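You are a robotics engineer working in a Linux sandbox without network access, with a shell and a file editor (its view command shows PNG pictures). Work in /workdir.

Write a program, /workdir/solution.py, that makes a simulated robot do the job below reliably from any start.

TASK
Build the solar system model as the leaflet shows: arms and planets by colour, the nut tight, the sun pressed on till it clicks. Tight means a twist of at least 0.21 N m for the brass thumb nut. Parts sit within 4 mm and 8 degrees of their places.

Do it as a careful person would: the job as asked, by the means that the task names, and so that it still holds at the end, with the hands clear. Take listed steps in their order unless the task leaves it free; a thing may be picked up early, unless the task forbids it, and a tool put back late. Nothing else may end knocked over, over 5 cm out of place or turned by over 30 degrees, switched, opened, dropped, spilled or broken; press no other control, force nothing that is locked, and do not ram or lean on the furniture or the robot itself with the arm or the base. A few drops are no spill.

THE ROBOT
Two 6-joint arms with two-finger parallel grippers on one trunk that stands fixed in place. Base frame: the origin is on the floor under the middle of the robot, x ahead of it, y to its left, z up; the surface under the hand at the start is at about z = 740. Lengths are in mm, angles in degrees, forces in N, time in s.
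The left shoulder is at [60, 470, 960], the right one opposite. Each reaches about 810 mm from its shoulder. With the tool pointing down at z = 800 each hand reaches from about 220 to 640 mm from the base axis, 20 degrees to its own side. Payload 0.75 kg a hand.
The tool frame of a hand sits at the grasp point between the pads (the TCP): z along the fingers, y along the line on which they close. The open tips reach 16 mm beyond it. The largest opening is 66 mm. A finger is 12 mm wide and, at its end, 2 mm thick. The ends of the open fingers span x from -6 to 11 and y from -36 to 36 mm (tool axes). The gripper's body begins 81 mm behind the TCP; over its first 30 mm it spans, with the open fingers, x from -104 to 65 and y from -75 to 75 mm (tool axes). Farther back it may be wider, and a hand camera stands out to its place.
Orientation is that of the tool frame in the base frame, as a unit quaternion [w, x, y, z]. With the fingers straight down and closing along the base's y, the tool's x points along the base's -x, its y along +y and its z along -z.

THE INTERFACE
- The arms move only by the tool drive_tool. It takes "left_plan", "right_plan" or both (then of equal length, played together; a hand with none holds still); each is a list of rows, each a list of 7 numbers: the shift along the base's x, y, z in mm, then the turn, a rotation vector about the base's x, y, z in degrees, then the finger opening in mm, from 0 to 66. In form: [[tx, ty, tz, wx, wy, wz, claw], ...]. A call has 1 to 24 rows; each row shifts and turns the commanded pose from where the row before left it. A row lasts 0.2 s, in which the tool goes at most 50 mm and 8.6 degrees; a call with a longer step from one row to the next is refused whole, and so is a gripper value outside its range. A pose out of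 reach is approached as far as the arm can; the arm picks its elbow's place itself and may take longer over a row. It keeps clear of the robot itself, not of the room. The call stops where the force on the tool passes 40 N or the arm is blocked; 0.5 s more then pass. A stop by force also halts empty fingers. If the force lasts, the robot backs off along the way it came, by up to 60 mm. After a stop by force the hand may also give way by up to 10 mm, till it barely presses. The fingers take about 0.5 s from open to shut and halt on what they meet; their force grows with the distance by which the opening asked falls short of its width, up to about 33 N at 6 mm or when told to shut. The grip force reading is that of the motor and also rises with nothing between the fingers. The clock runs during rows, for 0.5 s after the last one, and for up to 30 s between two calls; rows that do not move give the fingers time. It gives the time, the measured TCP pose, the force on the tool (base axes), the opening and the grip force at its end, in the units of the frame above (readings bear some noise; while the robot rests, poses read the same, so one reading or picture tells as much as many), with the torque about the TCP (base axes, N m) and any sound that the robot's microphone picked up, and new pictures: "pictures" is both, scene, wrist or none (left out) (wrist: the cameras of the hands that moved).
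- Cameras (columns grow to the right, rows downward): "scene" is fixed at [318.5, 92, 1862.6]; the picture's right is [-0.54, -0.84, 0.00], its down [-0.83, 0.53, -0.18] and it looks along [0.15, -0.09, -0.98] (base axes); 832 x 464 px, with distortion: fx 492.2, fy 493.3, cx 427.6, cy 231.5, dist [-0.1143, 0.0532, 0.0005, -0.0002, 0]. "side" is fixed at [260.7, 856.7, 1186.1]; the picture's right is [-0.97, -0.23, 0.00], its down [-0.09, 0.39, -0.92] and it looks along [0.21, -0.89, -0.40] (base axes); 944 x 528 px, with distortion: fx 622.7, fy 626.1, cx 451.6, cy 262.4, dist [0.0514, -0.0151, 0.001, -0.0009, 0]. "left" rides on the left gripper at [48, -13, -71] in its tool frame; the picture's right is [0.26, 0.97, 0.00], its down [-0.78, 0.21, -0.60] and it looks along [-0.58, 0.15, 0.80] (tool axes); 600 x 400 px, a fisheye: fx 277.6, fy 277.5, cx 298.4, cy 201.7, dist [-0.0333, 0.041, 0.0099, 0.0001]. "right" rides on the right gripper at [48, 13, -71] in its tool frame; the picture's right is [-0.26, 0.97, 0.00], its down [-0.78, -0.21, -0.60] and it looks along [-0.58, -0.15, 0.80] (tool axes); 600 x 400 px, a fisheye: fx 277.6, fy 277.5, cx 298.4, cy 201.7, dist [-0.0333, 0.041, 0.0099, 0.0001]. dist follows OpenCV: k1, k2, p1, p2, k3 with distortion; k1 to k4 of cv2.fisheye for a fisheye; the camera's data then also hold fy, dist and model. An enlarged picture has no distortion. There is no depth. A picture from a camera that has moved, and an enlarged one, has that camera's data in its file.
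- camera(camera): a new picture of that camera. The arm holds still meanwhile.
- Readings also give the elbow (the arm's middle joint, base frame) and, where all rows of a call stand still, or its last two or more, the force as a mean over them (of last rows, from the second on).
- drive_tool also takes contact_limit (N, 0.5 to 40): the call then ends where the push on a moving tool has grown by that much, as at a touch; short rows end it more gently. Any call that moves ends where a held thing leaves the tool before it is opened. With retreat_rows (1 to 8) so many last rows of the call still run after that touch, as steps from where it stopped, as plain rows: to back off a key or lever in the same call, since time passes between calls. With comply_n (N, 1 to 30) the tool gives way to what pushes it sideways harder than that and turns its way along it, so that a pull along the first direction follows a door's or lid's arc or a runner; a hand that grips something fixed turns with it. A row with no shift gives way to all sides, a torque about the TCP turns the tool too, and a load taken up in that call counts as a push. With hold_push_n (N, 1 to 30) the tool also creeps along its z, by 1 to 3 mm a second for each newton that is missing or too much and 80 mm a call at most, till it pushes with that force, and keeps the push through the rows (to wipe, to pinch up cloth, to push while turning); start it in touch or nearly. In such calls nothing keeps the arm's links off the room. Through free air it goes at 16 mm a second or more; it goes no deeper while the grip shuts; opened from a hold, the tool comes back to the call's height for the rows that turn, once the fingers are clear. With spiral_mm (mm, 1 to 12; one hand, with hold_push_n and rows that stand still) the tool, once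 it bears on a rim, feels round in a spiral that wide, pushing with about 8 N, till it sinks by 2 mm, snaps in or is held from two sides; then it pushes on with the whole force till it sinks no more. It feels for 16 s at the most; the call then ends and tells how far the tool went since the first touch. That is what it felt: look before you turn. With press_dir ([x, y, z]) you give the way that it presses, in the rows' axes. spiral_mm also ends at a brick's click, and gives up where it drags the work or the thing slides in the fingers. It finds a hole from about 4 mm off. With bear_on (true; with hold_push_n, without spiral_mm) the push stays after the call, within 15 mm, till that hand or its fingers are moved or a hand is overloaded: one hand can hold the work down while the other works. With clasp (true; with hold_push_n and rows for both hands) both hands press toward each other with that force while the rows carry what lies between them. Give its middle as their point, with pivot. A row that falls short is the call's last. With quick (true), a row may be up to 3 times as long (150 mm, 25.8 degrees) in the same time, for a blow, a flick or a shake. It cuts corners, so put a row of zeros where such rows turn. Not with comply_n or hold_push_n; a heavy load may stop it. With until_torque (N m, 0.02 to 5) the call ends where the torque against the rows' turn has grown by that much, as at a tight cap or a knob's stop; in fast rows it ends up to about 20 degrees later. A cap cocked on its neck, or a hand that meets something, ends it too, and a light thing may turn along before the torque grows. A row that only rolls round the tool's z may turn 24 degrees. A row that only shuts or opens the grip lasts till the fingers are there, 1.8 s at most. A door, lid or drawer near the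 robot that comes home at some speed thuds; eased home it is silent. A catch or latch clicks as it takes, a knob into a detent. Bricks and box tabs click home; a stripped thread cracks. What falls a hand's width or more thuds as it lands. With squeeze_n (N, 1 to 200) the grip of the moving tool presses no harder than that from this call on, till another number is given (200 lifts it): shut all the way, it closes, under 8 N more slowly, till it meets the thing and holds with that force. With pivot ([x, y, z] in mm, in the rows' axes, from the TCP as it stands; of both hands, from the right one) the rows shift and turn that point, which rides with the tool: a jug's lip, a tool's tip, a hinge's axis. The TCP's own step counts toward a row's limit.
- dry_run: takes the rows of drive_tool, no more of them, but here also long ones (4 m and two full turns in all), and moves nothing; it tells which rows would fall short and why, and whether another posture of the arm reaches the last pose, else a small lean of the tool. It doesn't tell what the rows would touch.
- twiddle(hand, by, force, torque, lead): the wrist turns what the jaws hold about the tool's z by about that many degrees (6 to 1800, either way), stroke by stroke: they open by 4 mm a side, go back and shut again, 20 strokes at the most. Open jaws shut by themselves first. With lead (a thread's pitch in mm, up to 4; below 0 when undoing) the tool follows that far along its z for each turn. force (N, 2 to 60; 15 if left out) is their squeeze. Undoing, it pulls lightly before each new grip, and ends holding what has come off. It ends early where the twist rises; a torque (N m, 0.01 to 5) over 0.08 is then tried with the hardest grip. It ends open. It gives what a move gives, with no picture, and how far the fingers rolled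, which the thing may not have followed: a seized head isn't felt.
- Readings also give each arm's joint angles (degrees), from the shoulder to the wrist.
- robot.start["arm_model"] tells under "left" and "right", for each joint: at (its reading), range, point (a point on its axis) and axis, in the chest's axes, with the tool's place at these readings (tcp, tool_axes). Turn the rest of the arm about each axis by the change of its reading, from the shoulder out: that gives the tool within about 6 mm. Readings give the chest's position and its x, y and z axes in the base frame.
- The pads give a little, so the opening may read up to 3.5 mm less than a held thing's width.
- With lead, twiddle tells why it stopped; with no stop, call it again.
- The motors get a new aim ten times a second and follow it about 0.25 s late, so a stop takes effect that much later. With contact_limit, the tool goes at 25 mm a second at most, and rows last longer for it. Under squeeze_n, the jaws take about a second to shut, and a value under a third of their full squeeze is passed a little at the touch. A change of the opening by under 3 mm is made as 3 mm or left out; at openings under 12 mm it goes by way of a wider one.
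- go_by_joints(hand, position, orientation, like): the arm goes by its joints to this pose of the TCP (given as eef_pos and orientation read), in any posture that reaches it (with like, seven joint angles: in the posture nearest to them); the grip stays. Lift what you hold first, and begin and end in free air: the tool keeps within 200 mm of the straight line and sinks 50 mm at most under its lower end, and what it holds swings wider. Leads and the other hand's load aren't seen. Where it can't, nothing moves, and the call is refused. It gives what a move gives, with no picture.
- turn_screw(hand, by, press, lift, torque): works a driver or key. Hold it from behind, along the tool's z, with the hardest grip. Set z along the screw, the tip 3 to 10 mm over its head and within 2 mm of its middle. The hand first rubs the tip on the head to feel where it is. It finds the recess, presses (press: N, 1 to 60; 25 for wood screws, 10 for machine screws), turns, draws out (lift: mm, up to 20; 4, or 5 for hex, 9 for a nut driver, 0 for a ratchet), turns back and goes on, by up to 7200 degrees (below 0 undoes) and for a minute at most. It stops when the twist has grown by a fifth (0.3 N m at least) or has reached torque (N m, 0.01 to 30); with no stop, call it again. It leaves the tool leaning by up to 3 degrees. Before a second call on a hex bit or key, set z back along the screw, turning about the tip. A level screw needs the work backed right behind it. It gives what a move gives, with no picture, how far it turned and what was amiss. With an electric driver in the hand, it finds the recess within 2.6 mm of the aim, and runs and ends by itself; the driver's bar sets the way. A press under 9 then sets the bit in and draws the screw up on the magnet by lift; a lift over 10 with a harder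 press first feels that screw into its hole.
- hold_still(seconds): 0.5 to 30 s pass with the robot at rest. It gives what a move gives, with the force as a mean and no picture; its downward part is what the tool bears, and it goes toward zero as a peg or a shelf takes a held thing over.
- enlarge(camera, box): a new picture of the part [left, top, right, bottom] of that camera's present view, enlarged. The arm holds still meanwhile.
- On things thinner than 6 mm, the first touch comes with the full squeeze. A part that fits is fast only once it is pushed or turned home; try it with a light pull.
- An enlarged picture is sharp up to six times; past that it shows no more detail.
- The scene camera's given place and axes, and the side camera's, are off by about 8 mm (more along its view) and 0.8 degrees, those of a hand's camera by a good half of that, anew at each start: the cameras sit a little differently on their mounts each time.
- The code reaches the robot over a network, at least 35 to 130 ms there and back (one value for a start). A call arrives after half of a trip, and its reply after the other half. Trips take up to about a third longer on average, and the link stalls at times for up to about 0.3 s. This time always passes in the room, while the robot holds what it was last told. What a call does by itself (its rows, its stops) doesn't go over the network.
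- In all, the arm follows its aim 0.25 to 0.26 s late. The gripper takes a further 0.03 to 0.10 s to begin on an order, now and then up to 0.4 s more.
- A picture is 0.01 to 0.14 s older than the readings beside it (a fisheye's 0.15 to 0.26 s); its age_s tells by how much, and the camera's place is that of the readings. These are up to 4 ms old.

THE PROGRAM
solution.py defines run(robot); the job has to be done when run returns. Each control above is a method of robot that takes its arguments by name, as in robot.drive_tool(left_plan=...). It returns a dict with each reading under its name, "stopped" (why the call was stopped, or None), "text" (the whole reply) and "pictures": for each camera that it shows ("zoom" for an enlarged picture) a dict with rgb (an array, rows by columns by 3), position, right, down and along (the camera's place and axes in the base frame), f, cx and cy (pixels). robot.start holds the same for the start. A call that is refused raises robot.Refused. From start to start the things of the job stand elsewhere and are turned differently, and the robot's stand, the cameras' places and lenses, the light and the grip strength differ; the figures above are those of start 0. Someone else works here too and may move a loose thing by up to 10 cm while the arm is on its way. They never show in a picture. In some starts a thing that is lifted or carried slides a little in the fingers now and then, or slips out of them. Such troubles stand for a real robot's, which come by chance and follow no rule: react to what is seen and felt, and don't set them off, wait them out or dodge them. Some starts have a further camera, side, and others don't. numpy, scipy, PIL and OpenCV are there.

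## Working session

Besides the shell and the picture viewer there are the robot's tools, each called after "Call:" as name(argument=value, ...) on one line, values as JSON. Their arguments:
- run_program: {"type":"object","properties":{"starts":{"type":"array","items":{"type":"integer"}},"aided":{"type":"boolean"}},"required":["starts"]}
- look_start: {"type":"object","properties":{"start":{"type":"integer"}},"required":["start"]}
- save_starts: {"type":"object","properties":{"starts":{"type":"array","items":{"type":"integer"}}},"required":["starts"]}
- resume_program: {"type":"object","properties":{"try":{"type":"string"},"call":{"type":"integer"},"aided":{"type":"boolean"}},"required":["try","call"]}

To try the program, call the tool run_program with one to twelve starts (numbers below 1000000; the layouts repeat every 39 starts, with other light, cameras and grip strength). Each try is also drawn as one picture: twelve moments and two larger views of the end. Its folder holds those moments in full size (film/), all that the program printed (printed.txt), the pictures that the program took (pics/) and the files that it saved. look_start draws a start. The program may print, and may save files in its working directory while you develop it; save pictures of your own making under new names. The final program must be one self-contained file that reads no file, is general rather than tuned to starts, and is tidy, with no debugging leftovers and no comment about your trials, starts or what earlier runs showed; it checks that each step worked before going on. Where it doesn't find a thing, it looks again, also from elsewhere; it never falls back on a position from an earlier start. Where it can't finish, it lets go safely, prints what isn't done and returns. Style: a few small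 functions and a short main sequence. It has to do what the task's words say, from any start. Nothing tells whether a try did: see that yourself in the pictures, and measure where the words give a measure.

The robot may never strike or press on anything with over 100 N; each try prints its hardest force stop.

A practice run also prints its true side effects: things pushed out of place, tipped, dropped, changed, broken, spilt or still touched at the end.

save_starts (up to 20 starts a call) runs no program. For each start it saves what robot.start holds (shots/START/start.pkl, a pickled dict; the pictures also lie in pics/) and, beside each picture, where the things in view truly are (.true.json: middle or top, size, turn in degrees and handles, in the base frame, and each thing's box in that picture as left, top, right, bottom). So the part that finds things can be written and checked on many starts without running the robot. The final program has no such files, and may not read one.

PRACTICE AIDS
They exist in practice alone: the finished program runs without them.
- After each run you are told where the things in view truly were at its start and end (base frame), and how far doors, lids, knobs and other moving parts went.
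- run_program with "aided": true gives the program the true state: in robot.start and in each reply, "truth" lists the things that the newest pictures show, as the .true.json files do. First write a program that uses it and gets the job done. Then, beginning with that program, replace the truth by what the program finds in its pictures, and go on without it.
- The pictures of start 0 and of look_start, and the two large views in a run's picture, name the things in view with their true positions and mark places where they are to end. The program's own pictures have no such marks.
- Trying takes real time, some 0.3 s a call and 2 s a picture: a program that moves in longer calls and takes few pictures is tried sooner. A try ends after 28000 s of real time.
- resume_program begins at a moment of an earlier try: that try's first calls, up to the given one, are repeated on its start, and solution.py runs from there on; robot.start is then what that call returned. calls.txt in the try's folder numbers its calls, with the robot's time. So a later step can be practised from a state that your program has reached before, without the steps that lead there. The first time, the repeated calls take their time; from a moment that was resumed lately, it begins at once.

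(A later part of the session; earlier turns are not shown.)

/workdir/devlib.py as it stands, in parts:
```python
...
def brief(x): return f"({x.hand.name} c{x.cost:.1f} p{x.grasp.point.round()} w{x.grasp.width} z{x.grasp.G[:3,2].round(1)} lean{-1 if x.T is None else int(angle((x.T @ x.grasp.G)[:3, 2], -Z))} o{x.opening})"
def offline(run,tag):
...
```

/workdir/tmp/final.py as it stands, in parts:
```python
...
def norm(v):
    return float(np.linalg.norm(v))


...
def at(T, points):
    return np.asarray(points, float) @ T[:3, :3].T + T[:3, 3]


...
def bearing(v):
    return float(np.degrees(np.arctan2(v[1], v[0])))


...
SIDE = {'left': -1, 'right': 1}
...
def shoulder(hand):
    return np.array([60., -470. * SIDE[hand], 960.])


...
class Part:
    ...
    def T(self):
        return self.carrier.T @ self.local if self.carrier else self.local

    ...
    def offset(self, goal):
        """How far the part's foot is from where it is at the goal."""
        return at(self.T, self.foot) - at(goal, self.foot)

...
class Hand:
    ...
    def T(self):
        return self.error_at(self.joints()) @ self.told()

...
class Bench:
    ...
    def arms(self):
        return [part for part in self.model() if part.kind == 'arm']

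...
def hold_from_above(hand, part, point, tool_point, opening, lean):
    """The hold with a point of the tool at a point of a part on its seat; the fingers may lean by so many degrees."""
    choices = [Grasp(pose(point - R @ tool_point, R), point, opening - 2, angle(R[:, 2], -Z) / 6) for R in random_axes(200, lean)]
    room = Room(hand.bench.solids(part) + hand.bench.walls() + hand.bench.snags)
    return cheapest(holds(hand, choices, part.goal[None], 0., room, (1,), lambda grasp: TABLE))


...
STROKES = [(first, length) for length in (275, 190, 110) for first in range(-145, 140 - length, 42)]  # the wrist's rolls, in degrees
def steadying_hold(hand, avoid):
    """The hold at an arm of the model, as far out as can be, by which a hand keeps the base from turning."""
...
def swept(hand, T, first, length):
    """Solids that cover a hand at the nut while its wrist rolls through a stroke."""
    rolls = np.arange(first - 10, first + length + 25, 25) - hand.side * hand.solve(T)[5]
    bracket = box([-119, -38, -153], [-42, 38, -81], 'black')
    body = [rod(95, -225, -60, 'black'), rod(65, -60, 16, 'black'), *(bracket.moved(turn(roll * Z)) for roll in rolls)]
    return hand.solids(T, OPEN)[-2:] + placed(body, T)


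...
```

```bash
cd /workdir && cat src/h_plan.py
```

```text
# ---------------------------------------------------------------- planning ways
MARGIN = 22.


def clearance(hand, room, T, q, far=MARGIN):
    """How far the hand, with what it holds, keeps from the room's solids at a tool pose."""
    points, radii = hand.skin(T, q, hand.held.grasp.width if hand.held else hand.opening)
    if hand.held:
        points, radii = np.vstack([points, at(T @ hand.held.local, hand.held.skin)]), np.r_[radii, np.ones(len(hand.held.skin))]
    return room.clearance(points, radii, far)


def way_is_free(hand, room, stations, ends):
    """Whether a way through joint readings keeps the margin, which may shrink toward the clearances at its two ends."""
    way = [stations[0]]
    for a, b in zip(stations, stations[1:]):
        way += list(np.linspace(a, b, int(np.abs(b - a) @ [10, 10, 8, 3, 3, 2] / 35) + 2)[1:])
    for i in RANDOM.permutation(len(way)):
        needed = min(MARGIN, *(end - 2 + np.abs(way[i] - way[k]) @ [1.5, 1.5, 1, .3, .3, .2] for end, k in zip(ends, (0, -1))))
        if clearance(hand, room, hand.true_at(way[i]), way[i]) < needed:
            return False
    return True


def find_way(hand, goal):
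    """The shortest of many ways that back off, cross over and come in to the goal's joint readings, if any is free."""
    room, start = hand.bench.room(hand), hand.joints()
    ends, legs = [clearance(hand, room, hand.true_at(q), q) for q in (start, goal)], []
    for q in (start, goal):
        backs = [hand.solve(hand.true_at(q) @ pose(-back * Z)) for back in (50, 110)]
        legs.append([q - [0, lift, 0, 0, 0, 0] for lift in (0, 3, 7, 12, 20)] + [back for back in backs if strain(back) < np.inf])
    ways = [[start, a, b, goal] for a in legs[0] for b in legs[1]]
    for way in ways * 3:
        via = (way[1] + way[2]) / 2 + RANDOM.normal(0, 1, 6) * [14, 10, 20, 15, 15, 30] + [0, -12, 12, 0, 0, 0]
        ways += [[*way[:2], via, *way[2:]]] * bool(np.isfinite(strain(via)))
    ways.sort(key=lambda way: np.linalg.norm(np.diff(way, axis=0) * [1, 1, 1, .4, .4, .3], axis=1).sum())
    return next((way[1:] for way in ways if way_is_free(hand, room, way, ends)), None)


def travel(hand, T, rest=0):
    """Takes the hand to about the pose T by a free way; the other hand is parked where it bars all ways."""
    way = find_way(hand, hand.solve(T))
    if way is None and not hand.other.held:
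        park(hand.other)
        way = find_way(hand, hand.solve(T))
    if way is None or hand.swing(way, rest=rest)['stopped']:
        raise Trouble(f'the {hand.name} hand has no free way')


def park(hand):
    """Takes a hand out of the other's way and out of the view from above."""
    goal = hand.solve(pose([230, -480 * hand.side, 1060], facing(180 - 20 * hand.side)))
    if np.abs(goal - hand.joints()).max() > 5:
        way = find_way(hand, goal)
        if way is None or hand.swing(way)['stopped']:
            raise Trouble(f'the {hand.name} hand cannot get out of the way')


def vantage(hand, points, hiders, wish, span=(170, 280), margin=MARGIN, avoid=(), n=2500):
    """A tool pose from which the hand's camera sees the points. wish gives the cost of lines of sight and postures."""
    target, room = points.mean(0), hand.bench.room(hand, avoid)
    R, distance = random_axes(n, 75), RANDOM.uniform(*span, (n, 1))
    off_axis = RANDOM.uniform(np.clip(np.linalg.norm(points - target, axis=1).max() / distance, .28, .7), .8)
    sights = np.einsum('nij,nj->ni', R, np.cos(off_axis) * Z - np.sin(off_axis) * unit(hand.mount[:3, 3] * [1, 1, 0]))
    eyes = target - distance * sights
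    tools = poses(eyes - R @ hand.mount[:3, 3], R)
    q = hand.solve(tools)
    costs = strain(q) + wish(sights, q) + distance[:, 0] / 150 + np.abs(q - hand.joints()).max(1) / 250
    best, least = None, np.inf
    for i in np.argsort(costs)[:500]:
        if costs[i] < least and clearance(hand, room, tools[i], q[i], margin) >= margin:
            depth = cast(hiders + hand.gripper(tools[i], hand.opening)[:2], eyes[i], unit(points - eyes[i]))[1]
            cost = costs[i] + 4 * np.mean(depth < np.linalg.norm(points - eyes[i], axis=1))
            best, least = (tools[i], cost) if cost < least else (best, least)
    if best is None:
        raise Trouble(f'the {hand.name} hand finds no place to look from')
    return best


# ---------------------------------------------------------------- planning grasps
Grasp = namedtuple('Grasp', 'G point width cost')  # the tool's pose in the part's frame, and the point between the pads
Hold = namedtuple('Hold', 'cost hand grasp T opening')  # a grasp that works with the part at pose T
Route = namedtuple('Route', 'cost first next')  # a way to the seat: the hold that it begins with, and the one that follows
PASSING, TOO_DEAR = 2., 32.  # the cost of passing a part from hand to hand, and that of a route which is not worth trying


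def random_grasps(part, handles, n):
    """Random grasps at some of a part's handles, as one Grasp of arrays."""
    start, end, width, closing, lean, depths, cost = (np.array(column, float)[np.arange(n) % len(column)] for column in zip(*handles))
    points, depth = start + RANDOM.random((n, 1)) * (end - start), RANDOM.uniform(*depths.T)
    y = unit(RANDOM.normal(size=(n, 3)) * closing)
    R = axes(np.cross(y, np.cross(RANDOM.normal(size=(n, 3)) * lean[:, None] - Z, y)), y) @ rot(-90 * Z)
    between_pads = depth[:, None] * [.17 * (part.kind != 'nut'), 0, 1] + .3 * X
    return Grasp(poses(points - np.einsum('nij,nj->ni', R, between_pads), R), points, width, cost + (depth - depths[:, 0]) / 6)


def effort(hand, tools):
    """The strain of the postures in which a hand is above tool poses, and drawn back from them along its fingers."""
    return strain(hand.solve(pose(80 * Z) @ tools)) + strain(hand.solve(tools @ pose(-90 * Z)))


def skewed(part):
    """The poses into which the shutting fingers may turn a part, and their costs: an arm may be gripped askew, and then higher up."""
    skews = np.array([0, -12, 12, -24, 24, -33, 33] if part.kind == 'arm' else [0])
    places = [pose(abs(skew) / 11 * Z) @ part.T @ pose(part.middle) @ turn(skew * X) @ pose(-part.middle) for skew in skews]
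    return np.array(places), np.abs(skews) / 8 + (skews / 28) ** 8


def grasps(bench, part, in_reach=False):
    """New random grasps in which the fingers touch the part nowhere else; if need be, only such as a hand reaches
    from above where the part is now, makeshift ones included. They are added to those known."""
    hand, own, known, wanted = bench.hands[0], Room(part.solids), len(part.grasps), np.arange(700)
    every = random_grasps(part, [handle for handle in part.handles if in_reach or handle.cost < MAKESHIFT], 120000 if in_reach else 700)
    if in_reach:
        tools = RANDOM.choice(skewed(part)[0], len(every.G)) @ every.G
        costs = np.min([strain(each.solve(tools)) + effort(each, tools) for each in bench.hands], 0) + (angle(tools[:, :3, 2], -Z) / 35) ** 6
        wanted = np.argsort((2 + costs) * RANDOM.random(len(costs)))[:min((costs < 130).sum(), 700)]
    for grasp in map(Grasp, *(column[wanted] for column in every)):
        if own.clearance(at(grasp.G, hand.points + (grasp.width + 3) * hand.travel), hand.radii[:len(hand.points)], 3) > .9:
            part.grasps.append(grasp)
    return part.grasps[known:]


def leeway(hand, room, T, q, opening):
    """How far the hand keeps from the room's solids at a tool pose, and on its way back from there along the fingers."""
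    points, radii = hand.skin(T, q, opening)
    return min(room.clearance(points - back * T[:3, 2], radii, 8) for back in (0, 15, 40, 70))


def holds(hand, choices, places, extra, room, plays, floor, care=1):
    """For each grasp, the hold at the best of the part's places at which the hand gets to it and away again.
    extra is the cost of each place, plays are the gaps beside the part to try, floor gives the fingers' lowest level.
    An awkward posture costs the more, the more care is asked for; so does a pose like one in which the hand has lately failed."""
    if not choices:
        return []
    tools = places[None] @ np.array([grasp.G for grasp in choices])[:, None]
    q = hand.solve(tools)
    costs = (care * strain(q) + effort(hand, tools)) / 3 + extra + (angle(tools[..., :3, 2], -Z) / 45) ** 2
    costs += sum(np.exp(-(((tools - T) * [1.6, 1.6, 1.6, .01]) ** 2).sum((2, 3))) for T in hand.failures)
    found = []
    for grasp, cost, tool, joints in zip(choices, costs, tools, q):
        best = Hold(np.inf, hand, grasp, None, None)
        for k, play in product(np.argsort(cost + RANDOM.random(len(cost)) / 4)[:3 + 60 // len(choices)], plays):
            opening, tight = min(grasp.width + 2 * play, OPEN), .12 * (plays[0] - play)
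            if cost[k] + tight < best.cost - .2:
                points, radii = hand.skin(tool[k], joints[k], opening)
                spare = (points[:, 2] - 2 * np.minimum(radii, 10)).min() - floor(grasp)
                gap = leeway(hand, room, tool[k], joints[k], opening) if spare > .3 else 0
                total = cost[k] + tight + 3 / max(gap, .1) + .5 / (max(spare, 0) + .5) + grasp.cost
                best = Hold(total, hand, grasp, places[k], opening) if gap > .8 and total < best.cost else best
        found.append(best)
    return found


def pick_holds(hand, part, choices):
    """The holds by which a hand can take a part from where it rests."""
    skin, bench = at(part.T, part.skin), hand.bench

    def floor(grasp):
        lowest = skin[np.linalg.norm((skin - at(part.T, grasp.point))[:, :2], axis=1) < 8 + grasp.width / 2, 2].min()
        return np.clip(TABLE + BOARD + 2, lowest - 7 * (part.kind == 'ring'), lowest) - .5

    room = Room(bench.solids(part) + bench.walls(skin[:, 2].min()) + bench.snags)
    return holds(hand, choices, *skewed(part), room, (9, 5, 3), floor)


def seat_holds(hand, part, choices, short=0.):
    """The holds by which a hand can bring a part to its seat, or so much short of it, and let go of it there."""
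    places = np.array([part.goal @ pose(short * Z, rot(way * Z)) for way in ([0] if part.kind == 'arm' else range(0, 360, 15))])
    room = Room(hand.bench.solids(part) + hand.bench.walls())
    found = holds(hand, choices, places, 0., room, (5, 3), lambda grasp: TABLE + 12, 6)
    return [hold._replace(cost=hold.cost + (norm(hold.grasp.point[:2]) / 22) ** 2) for hold in found]


def hands_apart(a, b):
    """How far two grippers at the same part keep from each other, also while either comes or goes."""
    gaps = []
    for mover, holder in ((a, b), (b, a)):
        room, hand = Room(holder.hand.gripper(holder.grasp.G, holder.grasp.width)), mover.hand
        points = hand.points + min(mover.grasp.width + 12, OPEN) * hand.travel
        for back in (0, 25):
            gaps.append(room.clearance(at(mover.grasp.G, points - back * Z), hand.radii[:len(points)], 10))
            if gaps[-1] < 3:
                return gaps[-1]
    return min(gaps)


def meeting(give, take, n=6000):
    """A pose of the part in the air at which both hands can hold it, or None."""
    bench, R = give.hand.bench, random_axes(n, 70)
    tools = poses(RANDOM.uniform([bench.edge + 70, -150, 880], [bench.edge + 260, 150, 960], (n, 3)), R)
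    places, costs = tools @ inv(give.grasp.G), (tools[:, 2, 3] - 880) / 100
    for hold in (give, take):
        for back in (0, 60):
            costs = costs + strain(hold.hand.solve(places @ hold.grasp.G @ pose(-back * Z))) / 2
        costs = costs + (angle((places @ hold.grasp.G)[:, :3, 2], -Z) / 60) ** 4
    fixed = bench.solids(*(hand.held for hand in bench.hands)) + bench.walls(CLUTTER)
    for i in np.argsort(costs)[:40]:
        if costs[i] < 5 and all(clear_of(hold, places[i], Room(fixed), MARGIN + 3) for hold in (give, take)) and \
                clear_of(take, places[i], Room(give.hand.solids(tools[i], give.grasp.width)[-3:]), 15):
            return places[i]


def clear_of(hold, T, room, margin):
    tool = T @ hold.grasp.G
    return room.clearance(*hold.hand.skin(tool, hold.hand.solve(tool), hold.opening), margin) >= margin


def cheapest(choices):
    return min(choices, key=lambda choice: choice.cost, default=Hold(np.inf, None, None, None, None))


def thinned(choices, count):
    """At most so many of the choices, in the order of their cost: all the cheapest, and ever fewer of the dearer ones."""
    ranked = sorted((choice for choice in choices if choice.cost < TOO_DEAR), key=lambda choice: choice.cost)
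    return [ranked[i - 1] for i in np.unique(np.geomspace(1, len(ranked) + .5, count).astype(int))] if ranked else []


def best_pass(gives, takes, best):
    """The cheapest route on which a part is passed from one of some holds to one of the others; or the best route so far."""
    gives, takes = thinned(gives, 400), thinned(takes, 400)
    for cost, give, take in thinned((Route(a.cost + b.cost + PASSING, a, b) for a in gives for b in takes), 4000):
        if cost < best.cost - .8:
            gap = hands_apart(give, take)
            if gap >= 3 and cost + 8 / gap < best.cost - .1 and meeting(give, take) is not None:
                best = Route(cost + 8 / gap, give, take)
    return best


def feeders(hand, part, takes):
    """Some holds of a hand from which the part can be passed to one of the other hand's; each costs what is still to be done."""
    takes, gives = thinned(takes, 25), [Hold(grasp.cost, hand, grasp, None, grasp.width + 12) for grasp in part.grasps[:120]]
    routes = [best_pass([give], takes, Route(TOO_DEAR, None, None)) for give in gives]
    return [route.first._replace(cost=route.cost) for route in routes if route.first]


def best_route(part, holds, seats, best, passes):
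    """The cheapest route from each hand's holds to those at the seat with up to so many passes; or the best route so far."""
    for count in range(passes):
        if count and best.cost > 7 + 3.5 * count:
            seats = {hand: feeders(hand, part, seats[hand.other]) for hand in seats}
        elif count:
            break
        for hand in holds:
            best = best_pass(holds[hand], seats[hand.other], best)
    return best


def plan(bench, part):
    """The hold by which to pick a part up so that it can be seated, by the same hand or after it is passed between them; or None."""
    picks, seats, part.grasps = {hand: [] for hand in bench.hands}, {hand: [] for hand in bench.hands}, []
    best = Route(TOO_DEAR, None, None)
    for good_enough, passes in ((7, 1), (9, 1), (11, 1), (16, 3)):
        choices = grasps(bench, part)
        for hand in bench.hands:
            picks[hand] += pick_holds(hand, part, choices)
            seats[hand] += seat_holds(hand, part, choices)
            best = cheapest([best, *(Route(a.cost + b.cost - a.grasp.cost, a, b) for a, b in zip(picks[hand], seats[hand]))])
        best = best_route(part, picks, seats, best, passes)
        if best.cost < good_enough:
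            note('PLAN', part.name, len(part.grasps), best.cost, brief(best.first), brief(best.next))
            return best.first


def present_hold(hand):
    part = hand.held
    return Hold(0., hand, part.grasp._replace(G=inv(part.local)), part.T, part.grasp.width + 12)


def onward(hand):
    """The next hold on the held part's way: the present grasp at the seat, or one of the other hand."""
    part, now = hand.held, present_hold(hand)
    direct = cheapest(seat_holds(hand, part, [now.grasp], short)[0] for short in (0, 5))
    seats = {each: seat_holds(each, part, part.grasps) for each in hand.bench.hands}
    best = best_route(part, {hand: [now]}, seats, Route(min(direct.cost - PASSING, TOO_DEAR), now, direct), 3)
    if best.next.cost == np.inf:
        raise Trouble(f'the {part.name} cannot be seated as it is held')
    note('ONWARD', best.cost, brief(best.next))
    return best.next
```

```bash
cd /workdir && grep -n squeeze_n src/*.py | cut -c1-160; cat > tmp/gn.py <<'E'
import glob,re,sys
import numpy as np
for d in sorted(glob.glob('runs/%s_start*'%sys.argv[1])):
    L=open(d+'/log.txt').read().split('\n'); g=[]; s=[]
    for l in L:
        if 'grip nut' in l: g.append([float(x) for x in l.split('grip nut')[1].split('[')[1].split(']')[0].split()])
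        if '] stroke' in l: s.append([float(x) for x in l.split('stroke')[1].split('[')[1].split(']')[0].split()])
    if not g: continue
    g=np.array(g); s=np.array(s)
    print(d[5:].ljust(14),len(g),'lat',np.round(np.linalg.norm(g[:,:2],axis=1)).astype(int).tolist(),'z',np.round(g[:,2]-18.5).astype(int).tolist(),'strokemax',np.linalg.norm(s[:,:2],axis=1).max().round())
E
python3 tmp/gn.py '04[567]' | sed 's/, /,/g'; sed -n 1,60p src/j_skills.py
```

```text
045_start21    19 lat [1,2,2,3,2,2,2,2,2,3,2,2,1,1,8,0,1,1,1] z [-1,0,0,-1,-1,0,-1,0,0,0,0,0,0,-5,7,0,0,0,0] strokemax 5.0
045_start22    11 lat [1,2,1,1,1,1,2,2,1,1,1] z [0,-3,-2,7,0,0,-2,6,1,0,-2] strokemax 5.0
045_start23    13 lat [2,1,5,4,3,4,5,5,4,4,3,4,4] z [1,0,4,0,0,-1,-2,-2,0,0,-3,0,0] strokemax 5.0
045_start24    11 lat [1,3,3,2,2,3,2,3,2,2,2] z [0,-4,0,6,0,0,0,1,0,0,0] strokemax 8.0
045_start25    11 lat [1,1,1,1,2,1,2,2,1,1,0] z [1,0,1,0,-1,-1,5,0,0,0,0] strokemax 3.0
045_start26    21 lat [1,2,2,3,1,3,3,2,2,3,0,1,1,1,1,1,7,1,0,0,0] z [0,-3,-1,6,-3,1,2,0,0,-3,0,0,0,0,-1,-2,0,1,1,1,1] strokemax 12.0
045_start27    12 lat [0,1,1,1,1,1,0,0,1,1,1,1] z [-1,1,-2,0,-2,0,4,0,1,1,1,1] strokemax 6.0
045_start28    15 lat [1,0,1,2,3,3,1,4,2,3,4,4,4,3,2] z [3,0,6,-3,-1,6,0,-2,-3,-1,-9,0,-1,1,0] strokemax 7.0
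045_start57    11 lat [0,2,1,1,1,1,2,2,2,2,2] z [-1,0,1,-1,3,-1,-4,-2,0,0,-1] strokemax 6.0
046_start202   11 lat [1,3,2,5,2,1,4,3,3,2,2] z [-2,0,0,-2,0,1,-2,0,-1,-1,-1] strokemax 6.0
046_start30    12 lat [1,2,2,1,1,2,1,2,1,1,2,1] z [0,-2,-1,-1,1,0,3,-3,0,0,1,0] strokemax 6.0
046_start31    11 lat [2,1,1,1,1,1,2,2,1,1,2] z [-1,-2,6,0,7,-1,0,0,2,0,0] strokemax 3.0
046_start32    14 lat [1,1,2,2,3,2,1,1,2,4,1,0,0,0] z [1,-1,-4,0,0,0,-1,1,-5,4,1,1,1,1] strokemax 4.0
046_start62    16 lat [0,2,2,1,3,3,3,3,3,2,2,2,2,2,2,2] z [2,-1,-2,-6,-2,-4,0,-2,1,0,0,0,1,0,0,-1] strokemax 4.0
046_start64    11 lat [1,3,2,1,3,2,3,3,1,2,3] z [-1,6,6,-2,1,-1,-1,-1,0,0,-2] strokemax 6.0
046_start65    14 lat [0,1,1,2,1,2,0,1,1,2,1,1,1,1] z [0,-1,0,2,0,0,-2,-1,0,2,2,1,1,-1] strokemax 6.0
046_start66    14 lat [2,1,2,2,2,2,2,2,2,10,1,1,1,1] z [0,2,-2,-1,-2,0,0,1,-6,10,0,1,0,-1] strokemax 5.0
046_start92    11 lat [3,1,1,3,3,4,2,2,3,1,2] z [7,-1,0,0,0,6,1,-3,-3,1,1] strokemax 3.0
047_start131   13 lat [2,0,3,3,3,1,1,1,0,0,2,0,1] z [-1,2,0,-2,2,0,1,1,-1,1,-1,0,-1] strokemax 8.0
047_start35    12 lat [0,0,3,1,3,3,1,5,1,4,4,3] z [2,0,4,1,0,1,-1,2,1,-1,0,-1] strokemax 6.0
047_start37    14 lat [1,2,3,4,3,4,4,5,6,6,7,2,1,2] z [0,1,-2,1,0,3,-3,0,1,0,3,0,0,-1] strokemax 7.0
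047_start38    11 lat [1,1,1,2,1,1,2,2,4,1,1] z [1,0,0,-1,0,0,-1,4,-4,0,1] strokemax 4.0
047_start48    11 lat [0,1,1,1,1,1,1,2,2,2,1] z [1,-1,0,-1,0,-1,0,1,-1,-1,-1] strokemax 3.0
047_start68    14 lat [1,2,3,5,6,6,2,4,4,3,4,9,11,9] z [1,0,3,-5,-2,0,-2,1,-1,0,-6,-1,0,0] strokemax 14.0
047_start72    11 lat [0,1,1,1,2,1,1,1,1,1,1] z [-1,0,0,1,0,0,1,-1,-1,0,0] strokemax 4.0
047_start73    13 lat [0,0,2,1,2,2,2,3,3,3,2,2,2] z [-1,0,-1,2,0,0,1,1,0,-1,0,1,-1] strokemax 6.0
047_start78    25 lat [1,1,4,4,5,4,5,4,4,5,5,5,6,6,5,5,5,6,6,6,5,5,8,7,6] z [1,1,2,2,-2,0,0,-1,0,0,0,0,-1,-1,-1,-1,0,0,-1,-1,0,0,0,-1,-2] strokemax 8.0
047_start94    12 lat [0,0,2,2,2,2,2,0,1,0,1,1] z [0,1,0,4,1,7,3,0,1,1,1,1] strokemax 7.0
047_start98    11 lat [0,1,1,3,3,3,4,5,4,4,4] z [-1,-1,0,2,3,8,2,2,-1,0,2] strokemax 6.0


# ---------------------------------------------------------------- handling
def above_clutter(hand, T, way):
    """The tool pose, moved back along a direction, at which the hand and what it holds are above the clutter."""
    lowest = min([at(T, 16 * Z)[2] - 8] + [at(T @ part.local, part.skin)[:, 2].min() for part in [hand.held] if part])
    length = max((CLUTTER + MARGIN - lowest) / way[2], 40)
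    return next((pose(k * way) @ T for k in np.linspace(length, 25, 8) if strain(hand.solve(pose(k * way) @ T)) < np.inf), T)


def withdraw(hand):
    """Draws the open hand back along its fingers."""
    T = hand.T
    hand.line_to(T @ pose(-18 * Z), within=4, tries=2, mm=9)
    hand.line_to(above_clutter(hand, T, -T[:3, 2]), within=8, tries=2)


def take(hand, part, grasp):
    """Shuts the fingers on a part, which they centre, and checks by their gap that they hold it."""
    T = part.T
    hand.set_opening(0)
    gap = hand.reads('finger_gap')
    note('gap', gap, grasp.width, gap_between(hand.T, T @ grasp.G))
    if not -5 < gap - grasp.width < 2.5:
        hand.set_opening(grasp.width + 14)
        raise snag(hand, 'fingers met something') if gap > grasp.width else Trouble(f'the {hand.name} hand missed the {part.name}')
    hand.held, part.grasp, hand.bench.clicked = part, grasp, False
    off = at(inv(hand.T) @ T, grasp.point) - at(inv(grasp.G), grasp.point)
    part.put(hand.T @ pose(off * [1, 0, 1]) @ inv(grasp.G), hand)


def close_in(hand, T):
    """Brings the open fingers along their length to a pose. If they fall short, a small step tells whether they have met something."""
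    hand.line_to(T @ pose(-13 * Z), within=1.5, tries=3, weights=(1, 1, .6, .5, .5, .5))
    hand.line_to(T, tries=1, mm=5)
    note('close in', hand.miss(T))
    short = hand.miss(T)[:3]
    if norm(short) > 7 or short @ T[:3, 2] > 4.5:
        hand.along([pose(4.5 * unit(short)) @ hand.T], mm=2)
        note('probe', hand.miss(T))
        if hand.miss(T)[:3] @ unit(short) > min(norm(short) - 2, 8):
            raise snag(hand, 'fingers met something')
    hand.line_to(T, within=1.3, tries=3, mm=5, weights=(1, 1, 1, .4, .4, .4))


def snag(hand, what):
    """Notes that something unseen may stand at the fingertips."""
    hand.bench.snags += [ball(5, 0, 'unknown').moved(hand.T @ pose([3, s * hand.opening / 2, 14])) for s in (-1, 1)]
    return Trouble(f'the {hand.name} {what}')


def come_to(part, hold, views):
    """Brings the open fingers round a part, after a last look from close by. Returns the part's pose as it is seen."""
    hand, G = hold.hand, inv(part.T) @ hold.T @ hold.grasp.G
    hand.opening, hiders = hold.opening, hand.bench.solids(part)
    park(hand.other)
    travel(hand, above_clutter(hand, part.T @ G, -(part.T @ G)[:3, 2]))
    hand.line_to(part.T @ G @ pose(-30 * Z), within=2, rest=2)
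    view = hand.picture(at(part.T, hold.grasp.point), min(part.size + 15, 55))
    T = refine([view] + views[-2:], part, part.T, about_middle(part, part.T, 3, 3), hiders, 3.).T
```

```bash
cd /workdir && cat src/m_main.py; sed -n '/^def offline/,/^def /p' devlib.py
```

```text
# ---------------------------------------------------------------- the job
ORDER = ['mars', 'earth', 'venus', 'mercury', 'neptune', 'uranus', 'saturn', 'jupiter']  # as in the leaflet


def back_off(hand):
    """Gets a hand up and out of whatever it was doing."""
    if hand.held is hand.bench.base:
        let_go(hand, 11)
    if hand.held:
        hand.line_to(above_clutter(hand, hand.T, Z), within=8, tries=2, mm=12)
    elif hand.T[2, 3] < CLUTTER + 100 or hand.other.held:
        hand.set_opening(max(hand.opening, hand.reads('finger_gap') + 14 * (hand.opening == 0)))
        withdraw(hand)


def recover(bench, kept):
    """Gets the hands clear, makes out where the base is and lays down any held part that is not among those to be kept."""
    for hand in sorted(bench.hands, key=lambda hand: bool(hand.held)):
        back_off(hand)
    for hand in bench.hands * 2 * any(hand.held for hand in bench.hands):
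        with contextlib.suppress(Trouble):
            park(hand)
    if bench.site is not None:
        locate_base(bench)
    for hand in bench.hands:
        if hand.held and hand.held not in kept:
            set_down(hand)


def persist(step, bench, *arguments):
    """Does a step, and after any trouble recovers and tries it again; every third time it begins afresh, with empty hands."""
    bench.hands[0].failures, bench.hands[1].failures = [], []
    for attempt in range(10):
        bench.snags, kept = (bench.snags, arguments) if attempt % 3 else ([], ())
        try:
            if attempt:
                recover(bench, kept)
            return step(bench, *arguments)
        except (Trouble, ValueError, IndexError) as trouble:
            note('TROUBLE', trouble)
            reason = trouble
            for hand in bench.hands:
                hand.failures.append(hand.T)
    raise Hopeless(reason)


def survey(bench):
    """Calibrates both hands on the base, which must not move meanwhile, and picks out all parts from above."""
    base_from_above(bench)
    before = bench.base.T
    for hand in bench.hands:
        calibrate(hand)
        park(hand)
    views = base_from_above(bench)
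    if norm(gap_between(before, bench.base.T)) > 3:
        raise Trouble('the base was moved during the calibration')
    map_table(bench, views[0])
    for _ in range(2):
        pick_out(bench, [part for part in bench.parts.values() if part.local is None], views)
    save(bench, 'survey')


def take_stock(bench):
    """Looks closely at the boards and at all parts, and chooses where to build the model."""
    for board in bench.boards:
        persist(locate_board, bench, board)
    for part in sorted(bench.loose(), key=lambda part: part.centre[1]) + [part for part in bench.parts.values() if part.local is None]:
        persist(locate, bench, part)
    save(bench, 'located')
    bench.site = choose_site(bench)


def make_room(bench):
    """Moves the loose parts out of the model's way, and the base to its site if it is not there."""
    for attempt in range(4):
        for part in in_the_way(bench):
            persist(clear_away, bench, part)
        if norm(bench.base.T[:3, 3] - bench.site) < 32 or attempt == 3:
            break
        persist(drag_base, bench)


def put_on(bench, names):
    """Puts these parts on the model in their order, and again any that is then not seen in its place."""
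    parts = [bench.parts[name] for name in names]
    for _ in range(3):
        missing = [part for part in parts if not part.seated]
        for part in missing:
            if part.kind == 'arm':
                make_room(bench)
            persist(install, bench, part)
            save(bench, part.name)
        if missing and len(parts) > 2:
            persist(look_over, bench, parts)
    for part in parts:
        if not part.seated:
            persist(install, bench, part)


def line_up(bench):
    """Straightens the arms that have been pushed askew, and sees that all is still in its place."""
    names = ORDER + ['ring']
    for _ in range(6):
        crooked = [arm for arm in bench.arms() if norm(askew(arm)) > 2.2]
        for arm in crooked:
            persist(straighten, bench, arm)
        if crooked:
            persist(look_over, bench, [bench.parts[name] for name in names])
            put_on(bench, names)
    for arm in [arm for arm in bench.arms() if norm(askew(arm)) > 4]:
        raise Hopeless(f'the {arm.name} stays askew')


def clear_hands(bench):
    """Lays down whatever the hands still hold, and takes them away."""
    for step in (back_off, set_down, set_down, park):
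        for hand in bench.hands:
            if hand.held or step is not set_down:
                with contextlib.suppress(Trouble):
                    step(hand)


def build(bench):
    persist(survey, bench)
    take_stock(bench)
    put_on(bench, [name + ' arm' for name in ORDER])
    put_on(bench, ['clamp disc', 'nut'])
    persist(tighten, bench)
    put_on(bench, ['sun'])
    persist(click_sun, bench)
    put_on(bench, ORDER + ['ring'])
    line_up(bench)


def run(robot):
    bench = Bench(robot)
    try:
        build(bench)
        print('The model is built.')
    except Hopeless as reason:
        print(f'The model is not finished, because {reason}.')
        print('Not fitted:', ', '.join(part.name for part in bench.parts.values() if part.on and not part.seated) or 'nothing')
        print('Not made fast:', ', '.join(part.name for part in bench.parts.values() if not part.fast) or 'nothing')
    clear_hands(bench)
def offline(run,tag):
    class R: pass
    r=R(); d=load(f'/workdir/runs/{run}/state_{tag}.pkl'); r.start={'time':0,**{h+k:v for h in SIDE for k,v in (('_eef_pos',Z),('_orientation',[1,0,0,0]))}}; b=Bench(r)
    b.edge=d['edge']; b.places=d.get('places'); b.rim=d.get('rim'); b.site=d.get('site'); al={**b.parts,**{h.name:h for h in b.hands},None:None}
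    for x,l in zip(b.boards,d.get('boards',[])): x.local=l
    if b.places is None and tag!='survey':
        keepb=[x.local for x in b.boards]; n=[int(l.split()[4]) for l in open(f'/workdir/runs/{run}/log.txt') if 'scene' in l][1]; map_table(b,getview(run,n))
        for x,l in zip(b.boards,keepb): x.local=l
    for h,q in zip(b.hands,d['q']):
        fl,h.cast,h.opening,held=d['hands'][h.name]; h.set_flaws(fl); h.held=al[held]; T=forward(h.name,q)
        r.start.update({h.name+'_joint angles':np.insert(q,2,0),h.name+'_eef_pos':T[:3,3],h.name+'_orientation':np.roll(Rotation.from_matrix(T[:3,:3]).as_quat(),1),h.name+'_finger_gap':h.opening})
    for n,(c,l,g) in d['parts'].items(): p=b.parts[n]; p.carrier,p.local,p.grasp=al[c],l,Grasp(*g) if g else None
    return b
```

```bash
cd /workdir && cat src/k_site.py; sed -n '/^def hold_from_above/,/^def press/p' src/j_skills.py
```

```text
# ---------------------------------------------------------------- making room for the model
PIN_RADII = np.array([SOCKET_RING + length - 12 for _, _, length, _ in PLANETS.values()])
SWEEP = np.maximum(PIN_RADII + [radius for *_, radius in PLANETS.values()], 95)


def gap_to_site(points, base, middles):
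    """For each middle that the base may be slid to, how far points lie outside the finished model there and outside the base's way."""
    offsets, ways = points[:, :2] - middles[:, None, :2], (base[:3, 3] - middles)[:, None, :2]
    turns = np.degrees(np.arctan2(offsets[..., 1], offsets[..., 0])) - bearing(base[:3, 0])
    along = np.clip((offsets * ways).sum(-1) / ((ways ** 2).sum(-1) + 1), 0, 1)
    beside = np.linalg.norm(offsets - along[..., None] * ways, axis=-1) - 75
    return np.minimum(np.linalg.norm(offsets, axis=-1) - np.interp(turns, np.arange(0, 360, 45), SWEEP, period=360), beside)


def gaps_of_parts(bench, middles):
    return {part: gap_to_site(at(part.T, part.skin[:40]), bench.base.T, middles).min(1) for part in bench.loose()}


def choose_site(bench):
    """The place on bare table for the base's middle at which the hands reach all its seats and few parts are in the way."""
    start = bench.base.T
    middles = np.vstack([start[:3, 3], bench.places[np.minimum(bench.rim, bench.off_boards()) > 92]])
    pins = middles[:, None] + [radius * heading(bearing(start[:3, 0]) + 45 * i) for i, radius in enumerate(PIN_RADII)]

    def beyond(hand, points, reach):
        return np.maximum(np.linalg.norm(points[..., :2] - shoulder(hand)[:2], axis=-1) - reach, 0)

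    costs = (beyond('right', middles, 550) / 18) ** 2 + (beyond('left', middles, 570) / 50) ** 2
    costs += ((beyond('right', pins, 600) / 70) ** 2 + np.maximum(bench.edge + 20 - pins[..., 0], 0) / 90).sum(1)
    costs += ((beyond('right', pins[:, :3], 570) / 25) ** 2).sum(1) + (np.maximum(STAND + 65 - pins[..., 0].min(1), 0) / 15) ** 2
    costs += np.linalg.norm(middles - start[:3, 3], axis=1) / 200
    costs += sum((2 if part.kind == 'arm' else 1.2) * np.clip((40 - gap) / 20, 0, 1) for part, gap in gaps_of_parts(bench, middles).items())
    note('site', start[:3, 3], bearing(start[:3, 0]), costs[0], middles[costs.argmin()], costs.min())
    return middles[costs.argmin()]


def in_the_way(bench):
    return [part for part, gap in gaps_of_parts(bench, bench.site[None]).items() if gap[0] < 20]


def spare_holds(hand, part, choices, takers=()):
    """The holds by which a hand can lay a part on the table or a board, away from the other parts and from the model's site,
    and in reach of the takers. A ball, which may roll, is kept far from the table's rim."""
    bench, places, off_boards = hand.bench, hand.bench.places, hand.bench.off_boards()
    others = np.vstack([at(other.T, other.skin[:40]) for other in bench.loose() + bench.model() if other is not part])
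    gaps = [np.min([bench.rim, np.abs(off_boards), distances(bench.walls(TABLE + BOARD), places + 12 * Z)], 0) + 15,
            gap_to_site(places, bench.base.T, bench.site[None])[0] - 15, cdist(places[:, :2], others[:, :2]).min(1) - 10]
    costs = np.exp((35 + part.size - np.min(gaps, 0)) / 15) + np.exp((70 + 60 * part.stemmed - bench.rim) / 30)
    far = {name: np.exp((np.linalg.norm(places - shoulder(name), axis=1) - 650) / 40) for name in SIDE}
    costs += sum(far[each.name] for each in {hand, *takers}) + np.minimum(far['right'], 2 * PASSING)
    spots = np.argsort(costs)[(100 * RANDOM.random(150) ** 4).astype(int)]
    yaws, rolls = (Rotation.from_rotvec(RANDOM.uniform(0, most, (150, 1)) * Z, degrees=True).as_matrix() for most in (360, 360 * part.stemmed))
    R = yaws @ RANDOM.choice([*part.rests, part.T[:3, :3]], 150) @ rolls
    heights = BOARD * (off_boards[spots] < 0) - (R @ part.skin.T)[:, 2].min(1)
    lying = poses(places[spots] - R @ part.middle * [1, 1, 0] + heights[:, None] * Z, R)
    return holds(hand, choices, lying, costs[spots], Room(bench.solids(part) + bench.walls()), (7,), lambda grasp: TABLE - 4)


def set_down(hand, takers=()):
    """Lays the held part down at a spare place."""
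    part = hand.held
    hold = spare_holds(hand, part, [present_hold(hand).grasp], takers)[0]
    if hold.T is None:
        raise Trouble(f'there is no place to lay the {part.name} down')
    tool = hold.T @ hold.grasp.G
    park(hand.other)
    travel(hand, above_clutter(hand, tool, Z))
    hand.line_to(pose(12 * Z) @ tool, within=4, tries=2, mm=25)
    hand.line_to(tool, tries=1, mm=4)
    hand.push(1, 1)
    note('set down', part.name, part.centre, int(angle(part.T[:3, 2], Z)), hand.miss(tool))
    let_go(hand, 7)
    withdraw(hand)


def spare_plan(bench, part, takers):
    """The hold by which to pick a part up so that the same hand can lay it down at a spare place; or None."""
    routes, part.grasps = [], []
    for good_enough in (3, 5, 7, 10, 15, np.inf):
        choices = grasps(bench, part, good_enough > 3)
        for hand in bench.hands:
            picks = thinned(pick_holds(hand, part, choices), 150)
            routes += [Route(a.cost + b.cost, a, b) for a, b in zip(picks, spare_holds(hand, part, [a.grasp for a in picks], takers))]
        best = cheapest(routes)
        if best.cost < 6 * good_enough and best.first.cost < good_enough:
            note('SPARE', part.name, len(part.grasps), best.cost, brief(best.first))
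            return best.first


def clear_away(bench, part, takers=()):
    """Moves a loose part out of the model's way, to where the takers reach it. If no hand gets at it, a neighbour is moved instead."""
    gaps = {other: distances(placed(other.solids, other.T), at(part.T, part.skin)).min() for other in bench.loose() if other is not part}
    for each in [part] + sorted((other for other in gaps if gaps[other] < 45), key=gaps.get):
        if not each.carrier:
            views = locate(bench, each)
            if hold := spare_plan(bench, each, takers):
                pick(each, hold, views)
        if each.carrier:
            set_down(each.carrier, takers)
            return locate(bench, each)
    raise Trouble(f'no hand can take the {part.name} out of the way')


def drag_plan(bench):
    """The hand, the grasp at the post and the tool poses by which to slide the base to its site."""
    start, choices, ways = bench.base.T, grasps(bench, bench.base), []
    stations = poses(np.linspace(start[:3, 3], bench.site, 12), [start[:3, :3]] * 12)
    tools = stations[None] @ np.array([grasp.G for grasp in choices])[:, None]
    for hand in bench.hands:
        q = hand.solve(np.concatenate([pose(70 * Z) @ tools[:, :1], tools], 1))
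        costs = strain(q).max(1) + (angle(tools[:, 0, :3, 2], -Z) / 25) ** 2 - 2 * np.abs(tools[:, 0, :3, 1] @ unit(bench.site - start[:3, 3]))
        costs[np.abs(np.diff(q, axis=1)).max((1, 2)) > 45] = np.inf
        ways.append((costs.min(), hand, choices[costs.argmin()], tools[costs.argmin()]))
    cost, *way = min(ways, key=lambda way: way[0])
    if cost == np.inf:
        raise Trouble('no hand reaches the base')
    return way


def drag_base(bench):
    """Slides the base to its site by its post, with some of its weight taken off the table."""
    base, (hand, grasp, tools) = bench.base, drag_plan(bench)
    hand.opening = 30
    park(hand.other)
    travel(hand, pose(70 * Z) @ tools[0])
    hand.line_to(pose(60 * Z) @ tools[0])
    hand.line_to(tools[0], mm=15)
    take(hand, base, grasp)
    hand.lean(5 * Z)
    shift = pose(hand.T[:3, 3] - tools[0][:3, 3])
    hand.along([shift @ tool for tool in tools[1:]], mm=15)
    hand.line_to(shift @ tools[-1], within=10, tries=1, mm=8)
    hand.push(2, 1)
    let_go(hand, 11)
    base.put(upright(base.T))
    hand.line_to(pose(75 * Z) @ hand.T, within=8, tries=2, mm=15)
    locate_base(bench)
    note('dragged', base.T[:3, 3] - bench.site, bearing(base.T[:3, 0]))
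def hold_from_above(hand, part, point, tool_point, opening, lean):
    """The hold with a point of the tool at a point of a part on its seat; the fingers may lean by so many degrees."""
    choices = [Grasp(pose(point - R @ tool_point, R), point, opening - 2, angle(R[:, 2], -Z) / 6) for R in random_axes(200, lean)]
    room = Room(hand.bench.solids(part) + hand.bench.walls() + hand.bench.snags)
    return cheapest(holds(hand, choices, part.goal[None], 0., room, (1,), lambda grasp: TABLE))


def approach(hold):
    """Brings a hand's open fingers to a hold."""
    hand, T = hold.hand, hold.T @ hold.grasp.G
    hand.opening = hold.opening
    travel(hand, T @ pose(-70 * Z))
    hand.line_to(T @ pose(-45 * Z))
    close_in(hand, T)


def press(bench, part, forces):
```

```bash
cd /workdir && cat > tmp/st.py <<'E'
from devlib import *
import time
b=offline('047_start94','nut')
print('base',b.base.T[:3,3].round(),bearing(b.base.T[:3,0]))
nut=b.parts['nut']
for arm in b.arms(): print(arm.name, at(arm.T,arm.tip).round(), [round(norm((at(arm.T,arm.tip)-shoulder(h))[:2])) for h in SIDE])
for hand in b.hands:
    t=time.time()
    hold = hold_from_above(hand, nut, (9 + nut.offset(nut.goal)[2]) * Z, 3 * Z, 46, 0)
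    print(hand.name,hold.cost, 'free', brief(steadying_hold(hand.other,[])), time.time()-t)
    if hold.cost<np.inf:
        for first,length in STROKES:
            print(first,length,brief(steadying_hold(hand.other, swept(hand, hold.T @ hold.grasp.G, first, length))))
E
./py tmp/st.py; for s in runs/04[567]_start*; do echo -n "${s:5} "; grep -h 'nut holds' $s/log.txt | tail -1 | cut -d']' -f2- | tr -s ' '; done
```

```text
base [377. -52. 740.] 73.82079019647458
mercury arm [397.  17. 790.] [564, 592]
venus arm [335.  22. 790.] [525, 564]
earth arm [282. -24. 790.] [542, 498]
mars arm [ 279. -104.  790.] [614, 426]
jupiter arm [ 341. -173.  790.] [701, 409]
saturn arm [ 446. -176.  790.] [752, 485]
uranus arm [529. -93. 790.] [733, 602]
neptune arm [528.  34. 790.] [640, 688]
left inf free (right c2.6 p[110.   0.   5.] w12 z[ 0.  0. -1.] lean0 o28) 2.2608377933502197
right 0.5004768588055939 free (left c3.6 p[66.  0.  5.] w12 z[-0.1  0.  -1. ] lean5 o28) 1.2531445026397705
-145 275 (left cinf p[40.  0.  5.] w12 z[ 0.4  0.  -0.9] lean-1 oNone)
-145 190 (left cinf p[40.  0.  5.] w12 z[ 0.4  0.  -0.9] lean-1 oNone)
-103 190 (left cinf p[40.  0.  5.] w12 z[ 0.4  0.  -0.9] lean-1 oNone)
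-61 190 (left cinf p[40.  0.  5.] w12 z[ 0.4  0.  -0.9] lean-1 oNone)
-145 110 (left cinf p[40.  0.  5.] w12 z[ 0.4  0.  -0.9] lean-1 oNone)
-103 110 (left cinf p[40.  0.  5.] w12 z[ 0.4  0.  -0.9] lean-1 oNone)
-61 110 (left cinf p[40.  0.  5.] w12 z[ 0.4  0.  -0.9] lean-1 oNone)
-19 110 (left cinf p[40.  0.  5.] w12 z[ 0.4  0.  -0.9] lean-1 oNone)
23 110 (left cinf p[40.  0.  5.] w12 z[ 0.4  0.  -0.9] lean-1 oNone)
045_start163 045_start21  nut holds 6.16 (right c0.4 p[ 0. 0. 17.] w44 z[ 0. 0. -1.] lean0 o46) (left c3.2 p[142. 0. 5.] w12 z[-0.3 0. -1. ] lean17 o28) (-145, 275)
045_start22  nut holds 5.75 (right c0.6 p[ 0. 0. 16.] w44 z[ 0. 0. -1.] lean0 o46) (left c2.7 p[126. 0. 5.] w12 z[-0.3 0. -1. ] lean18 o28) (-145, 275)
045_start23  nut holds 5.40 (right c0.4 p[ 0. 0. 16.] w44 z[ 0. 0. -1.] lean0 o46) (left c2.4 p[142. 0. 5.] w12 z[-0.2 0. -1. ] lean11 o28) (-145, 275)
045_start24  nut holds 7.19 (right c0.5 p[ 0. 0. 16.] w44 z[ 0. 0. -1.] lean0 o46) (left c4.2 p[79. 0. 5.] w12 z[-0.7 0. -0.7] lean42 o28) (-145, 275)
045_start25  nut holds 6.15 (right c0.5 p[ 0. 0. 16.] w44 z[ 0. 0. -1.] lean0 o46) (left c3.2 p[110. 0. 5.] w12 z[-0.5 0. -0.9] lean30 o28) (-145, 275)
045_start26  nut holds 6.71 (right c0.4 p[ 0. 0. 16.] w44 z[ 0. 0. -1.] lean0 o46) (left c3.7 p[108. 0. 5.] w12 z[-0.5 0. -0.9] lean29 o28) (-145, 275)
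045_start27  nut holds 5.66 (right c0.4 p[ 0. 0. 17.] w44 z[ 0. 0. -1.] lean0 o46) (left c2.7 p[126. 0. 5.] w12 z[-0.4 0. -0.9] lean23 o28) (-145, 275)
045_start28  nut holds 5.48 (right c0.6 p[ 0. 0. 15.] w44 z[ 0. 0. -1.] lean0 o46) (left c2.3 p[142. 0. 5.] w12 z[-0.2 0. -1. ] lean12 o28) (-145, 275)
045_start53 045_start57  nut holds 5.67 (right c0.5 p[ 0. 0. 16.] w44 z[ 0. 0. -1.] lean0 o46) (left c2.7 p[126. 0. 5.] w12 z[-0.3 0. -1. ] lean18 o28) (-145, 275)
046_start202  nut holds 6.13 (right c0.5 p[ 0. 0. 15.] w44 z[ 0. 0. -1.] lean0 o46) (left c3.1 p[110. 0. 5.] w12 z[-0.5 0. -0.9] lean29 o28) (-145, 275)
046_start29 046_start30  nut holds 8.92 (right c0.5 p[ 0. 0. 17.] w44 z[ 0. 0. -1.] lean0 o46) (left c5.9 p[53. 0. 5.] w12 z[-0.7 0. -0.7] lean48 o28) (-145, 275)
046_start31  nut holds 7.77 (right c0.5 p[ 0. 0. 16.] w44 z[ 0. 0. -1.] lean0 o46) (left c4.7 p[66. 0. 5.] w12 z[-0.7 0. -0.7] lean48 o28) (-145, 275)
046_start32  nut holds 8.52 (right c0.4 p[ 0. 0. 16.] w44 z[ 0. 0. -1.] lean0 o46) (left c5.5 p[66. 0. 5.] w12 z[-0.9 0. -0.5] lean59 o28) (-145, 275)
046_start33 046_start62  nut holds 5.36 (right c0.4 p[ 0. 0. 16.] w44 z[ 0. 0. -1.] lean0 o46) (left c2.4 p[142. 0. 5.] w12 z[-0.2 0. -1. ] lean12 o28) (-145, 275)
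046_start64  nut holds 6.01 (right c0.4 p[ 0. 0. 16.] w44 z[ 0. 0. -1.] lean0 o46) (left c3.0 p[126. 0. 5.] w12 z[-0.3 0. -1. ] lean17 o28) (-145, 275)
046_start65  nut holds 5.38 (right c0.4 p[ 0. 0. 16.] w44 z[ 0. 0. -1.] lean0 o46) (left c2.4 p[142. 0. 5.] w12 z[-0.2 0. -1. ] lean11 o28) (-145, 275)
046_start66  nut holds 6.18 (right c0.4 p[ 0. 0. 17.] w44 z[ 0. 0. -1.] lean0 o46) (left c3.2 p[126. 0. 5.] w12 z[-0.6 0. -0.8] lean35 o28) (-145, 275)
046_start92  nut holds 6.64 (left c0.6 p[ 0. 0. 17.] w44 z[ 0. 0. -1.] lean0 o46) (right c3.5 p[94. 0. 5.] w12 z[-0.6 0. -0.8] lean36 o28) (-145, 275)
047_start131  nut holds 6.67 (left c0.6 p[ 0. 0. 16.] w44 z[ 0. 0. -1.] lean0 o46) (right c3.5 p[94. 0. 5.] w12 z[-0.6 0. -0.8] lean36 o28) (-145, 275)
047_start35  nut holds 6.35 (right c1.0 p[ 0. 0. 16.] w44 z[ 0. 0. -1.] lean0 o46) (left c2.8 p[126. 0. 5.] w12 z[-0.3 0. -1. ] lean17 o28) (-145, 275)
047_start37  nut holds 5.23 (right c0.4 p[ 0. 0. 15.] w44 z[ 0. 0. -1.] lean0 o46) (left c2.2 p[142. 0. 5.] w12 z[-0.2 0. -1. ] lean11 o28) (-145, 275)
047_start38  nut holds 6.60 (right c0.5 p[ 0. 0. 17.] w44 z[ 0. 0. -1.] lean0 o46) (left c3.6 p[94. 0. 5.] w12 z[-0.6 0. -0.8] lean36 o28) (-145, 275)
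047_start48  nut holds 5.61 (right c0.4 p[ 0. 0. 15.] w44 z[ 0. 0. -1.] lean0 o46) (left c2.6 p[126. 0. 5.] w12 z[-0.4 0. -0.9] lean23 o28) (-145, 275)
047_start68  nut holds 5.80 (right c0.6 p[ 0. 0. 16.] w44 z[ 0. 0. -1.] lean0 o46) (left c2.6 p[142. 0. 5.] w12 z[-0.3 0. -1. ] lean18 o28) (-145, 275)
047_start72  nut holds 7.91 (right c0.5 p[ 0. 0. 17.] w44 z[ 0. 0. -1.] lean0 o46) (left c4.9 p[66. 0. 5.] w12 z[-0.7 0. -0.7] lean48 o28) (-145, 275)
047_start73  nut holds 5.29 (right c0.4 p[ 0. 0. 16.] w44 z[ 0. 0. -1.] lean0 o46) (left c2.3 p[142. 0. 5.] w12 z[-0.2 0. -1. ] lean12 o28) (-145, 275)
047_start78  nut holds 5.96 (right c0.5 p[ 0. 0. 17.] w44 z[ 0. 0. -1.] lean0 o46) (left c2.9 p[126. 0. 5.] w12 z[-0.4 0. -0.9] lean24 o28) (-145, 275)
047_start94  nut holds 33.05 (right c0.5 p[ 0. 0. 17.] w44 z[ 0. 0. -1.] lean0 o46) (left cinf p[40. 0. 5.] w12 z[ 0.4 0. -0.9] lean-1 oNone) (-145, 275)
047_start98  nut holds 7.94 (right c0.5 p[ 0. 0. 16.] w44 z[ 0. 0. -1.] lean0 o46) (left c4.9 p[66. 0. 5.] w12 z[-0.7 0. -0.7] lean48 o28) (-145, 275)
```

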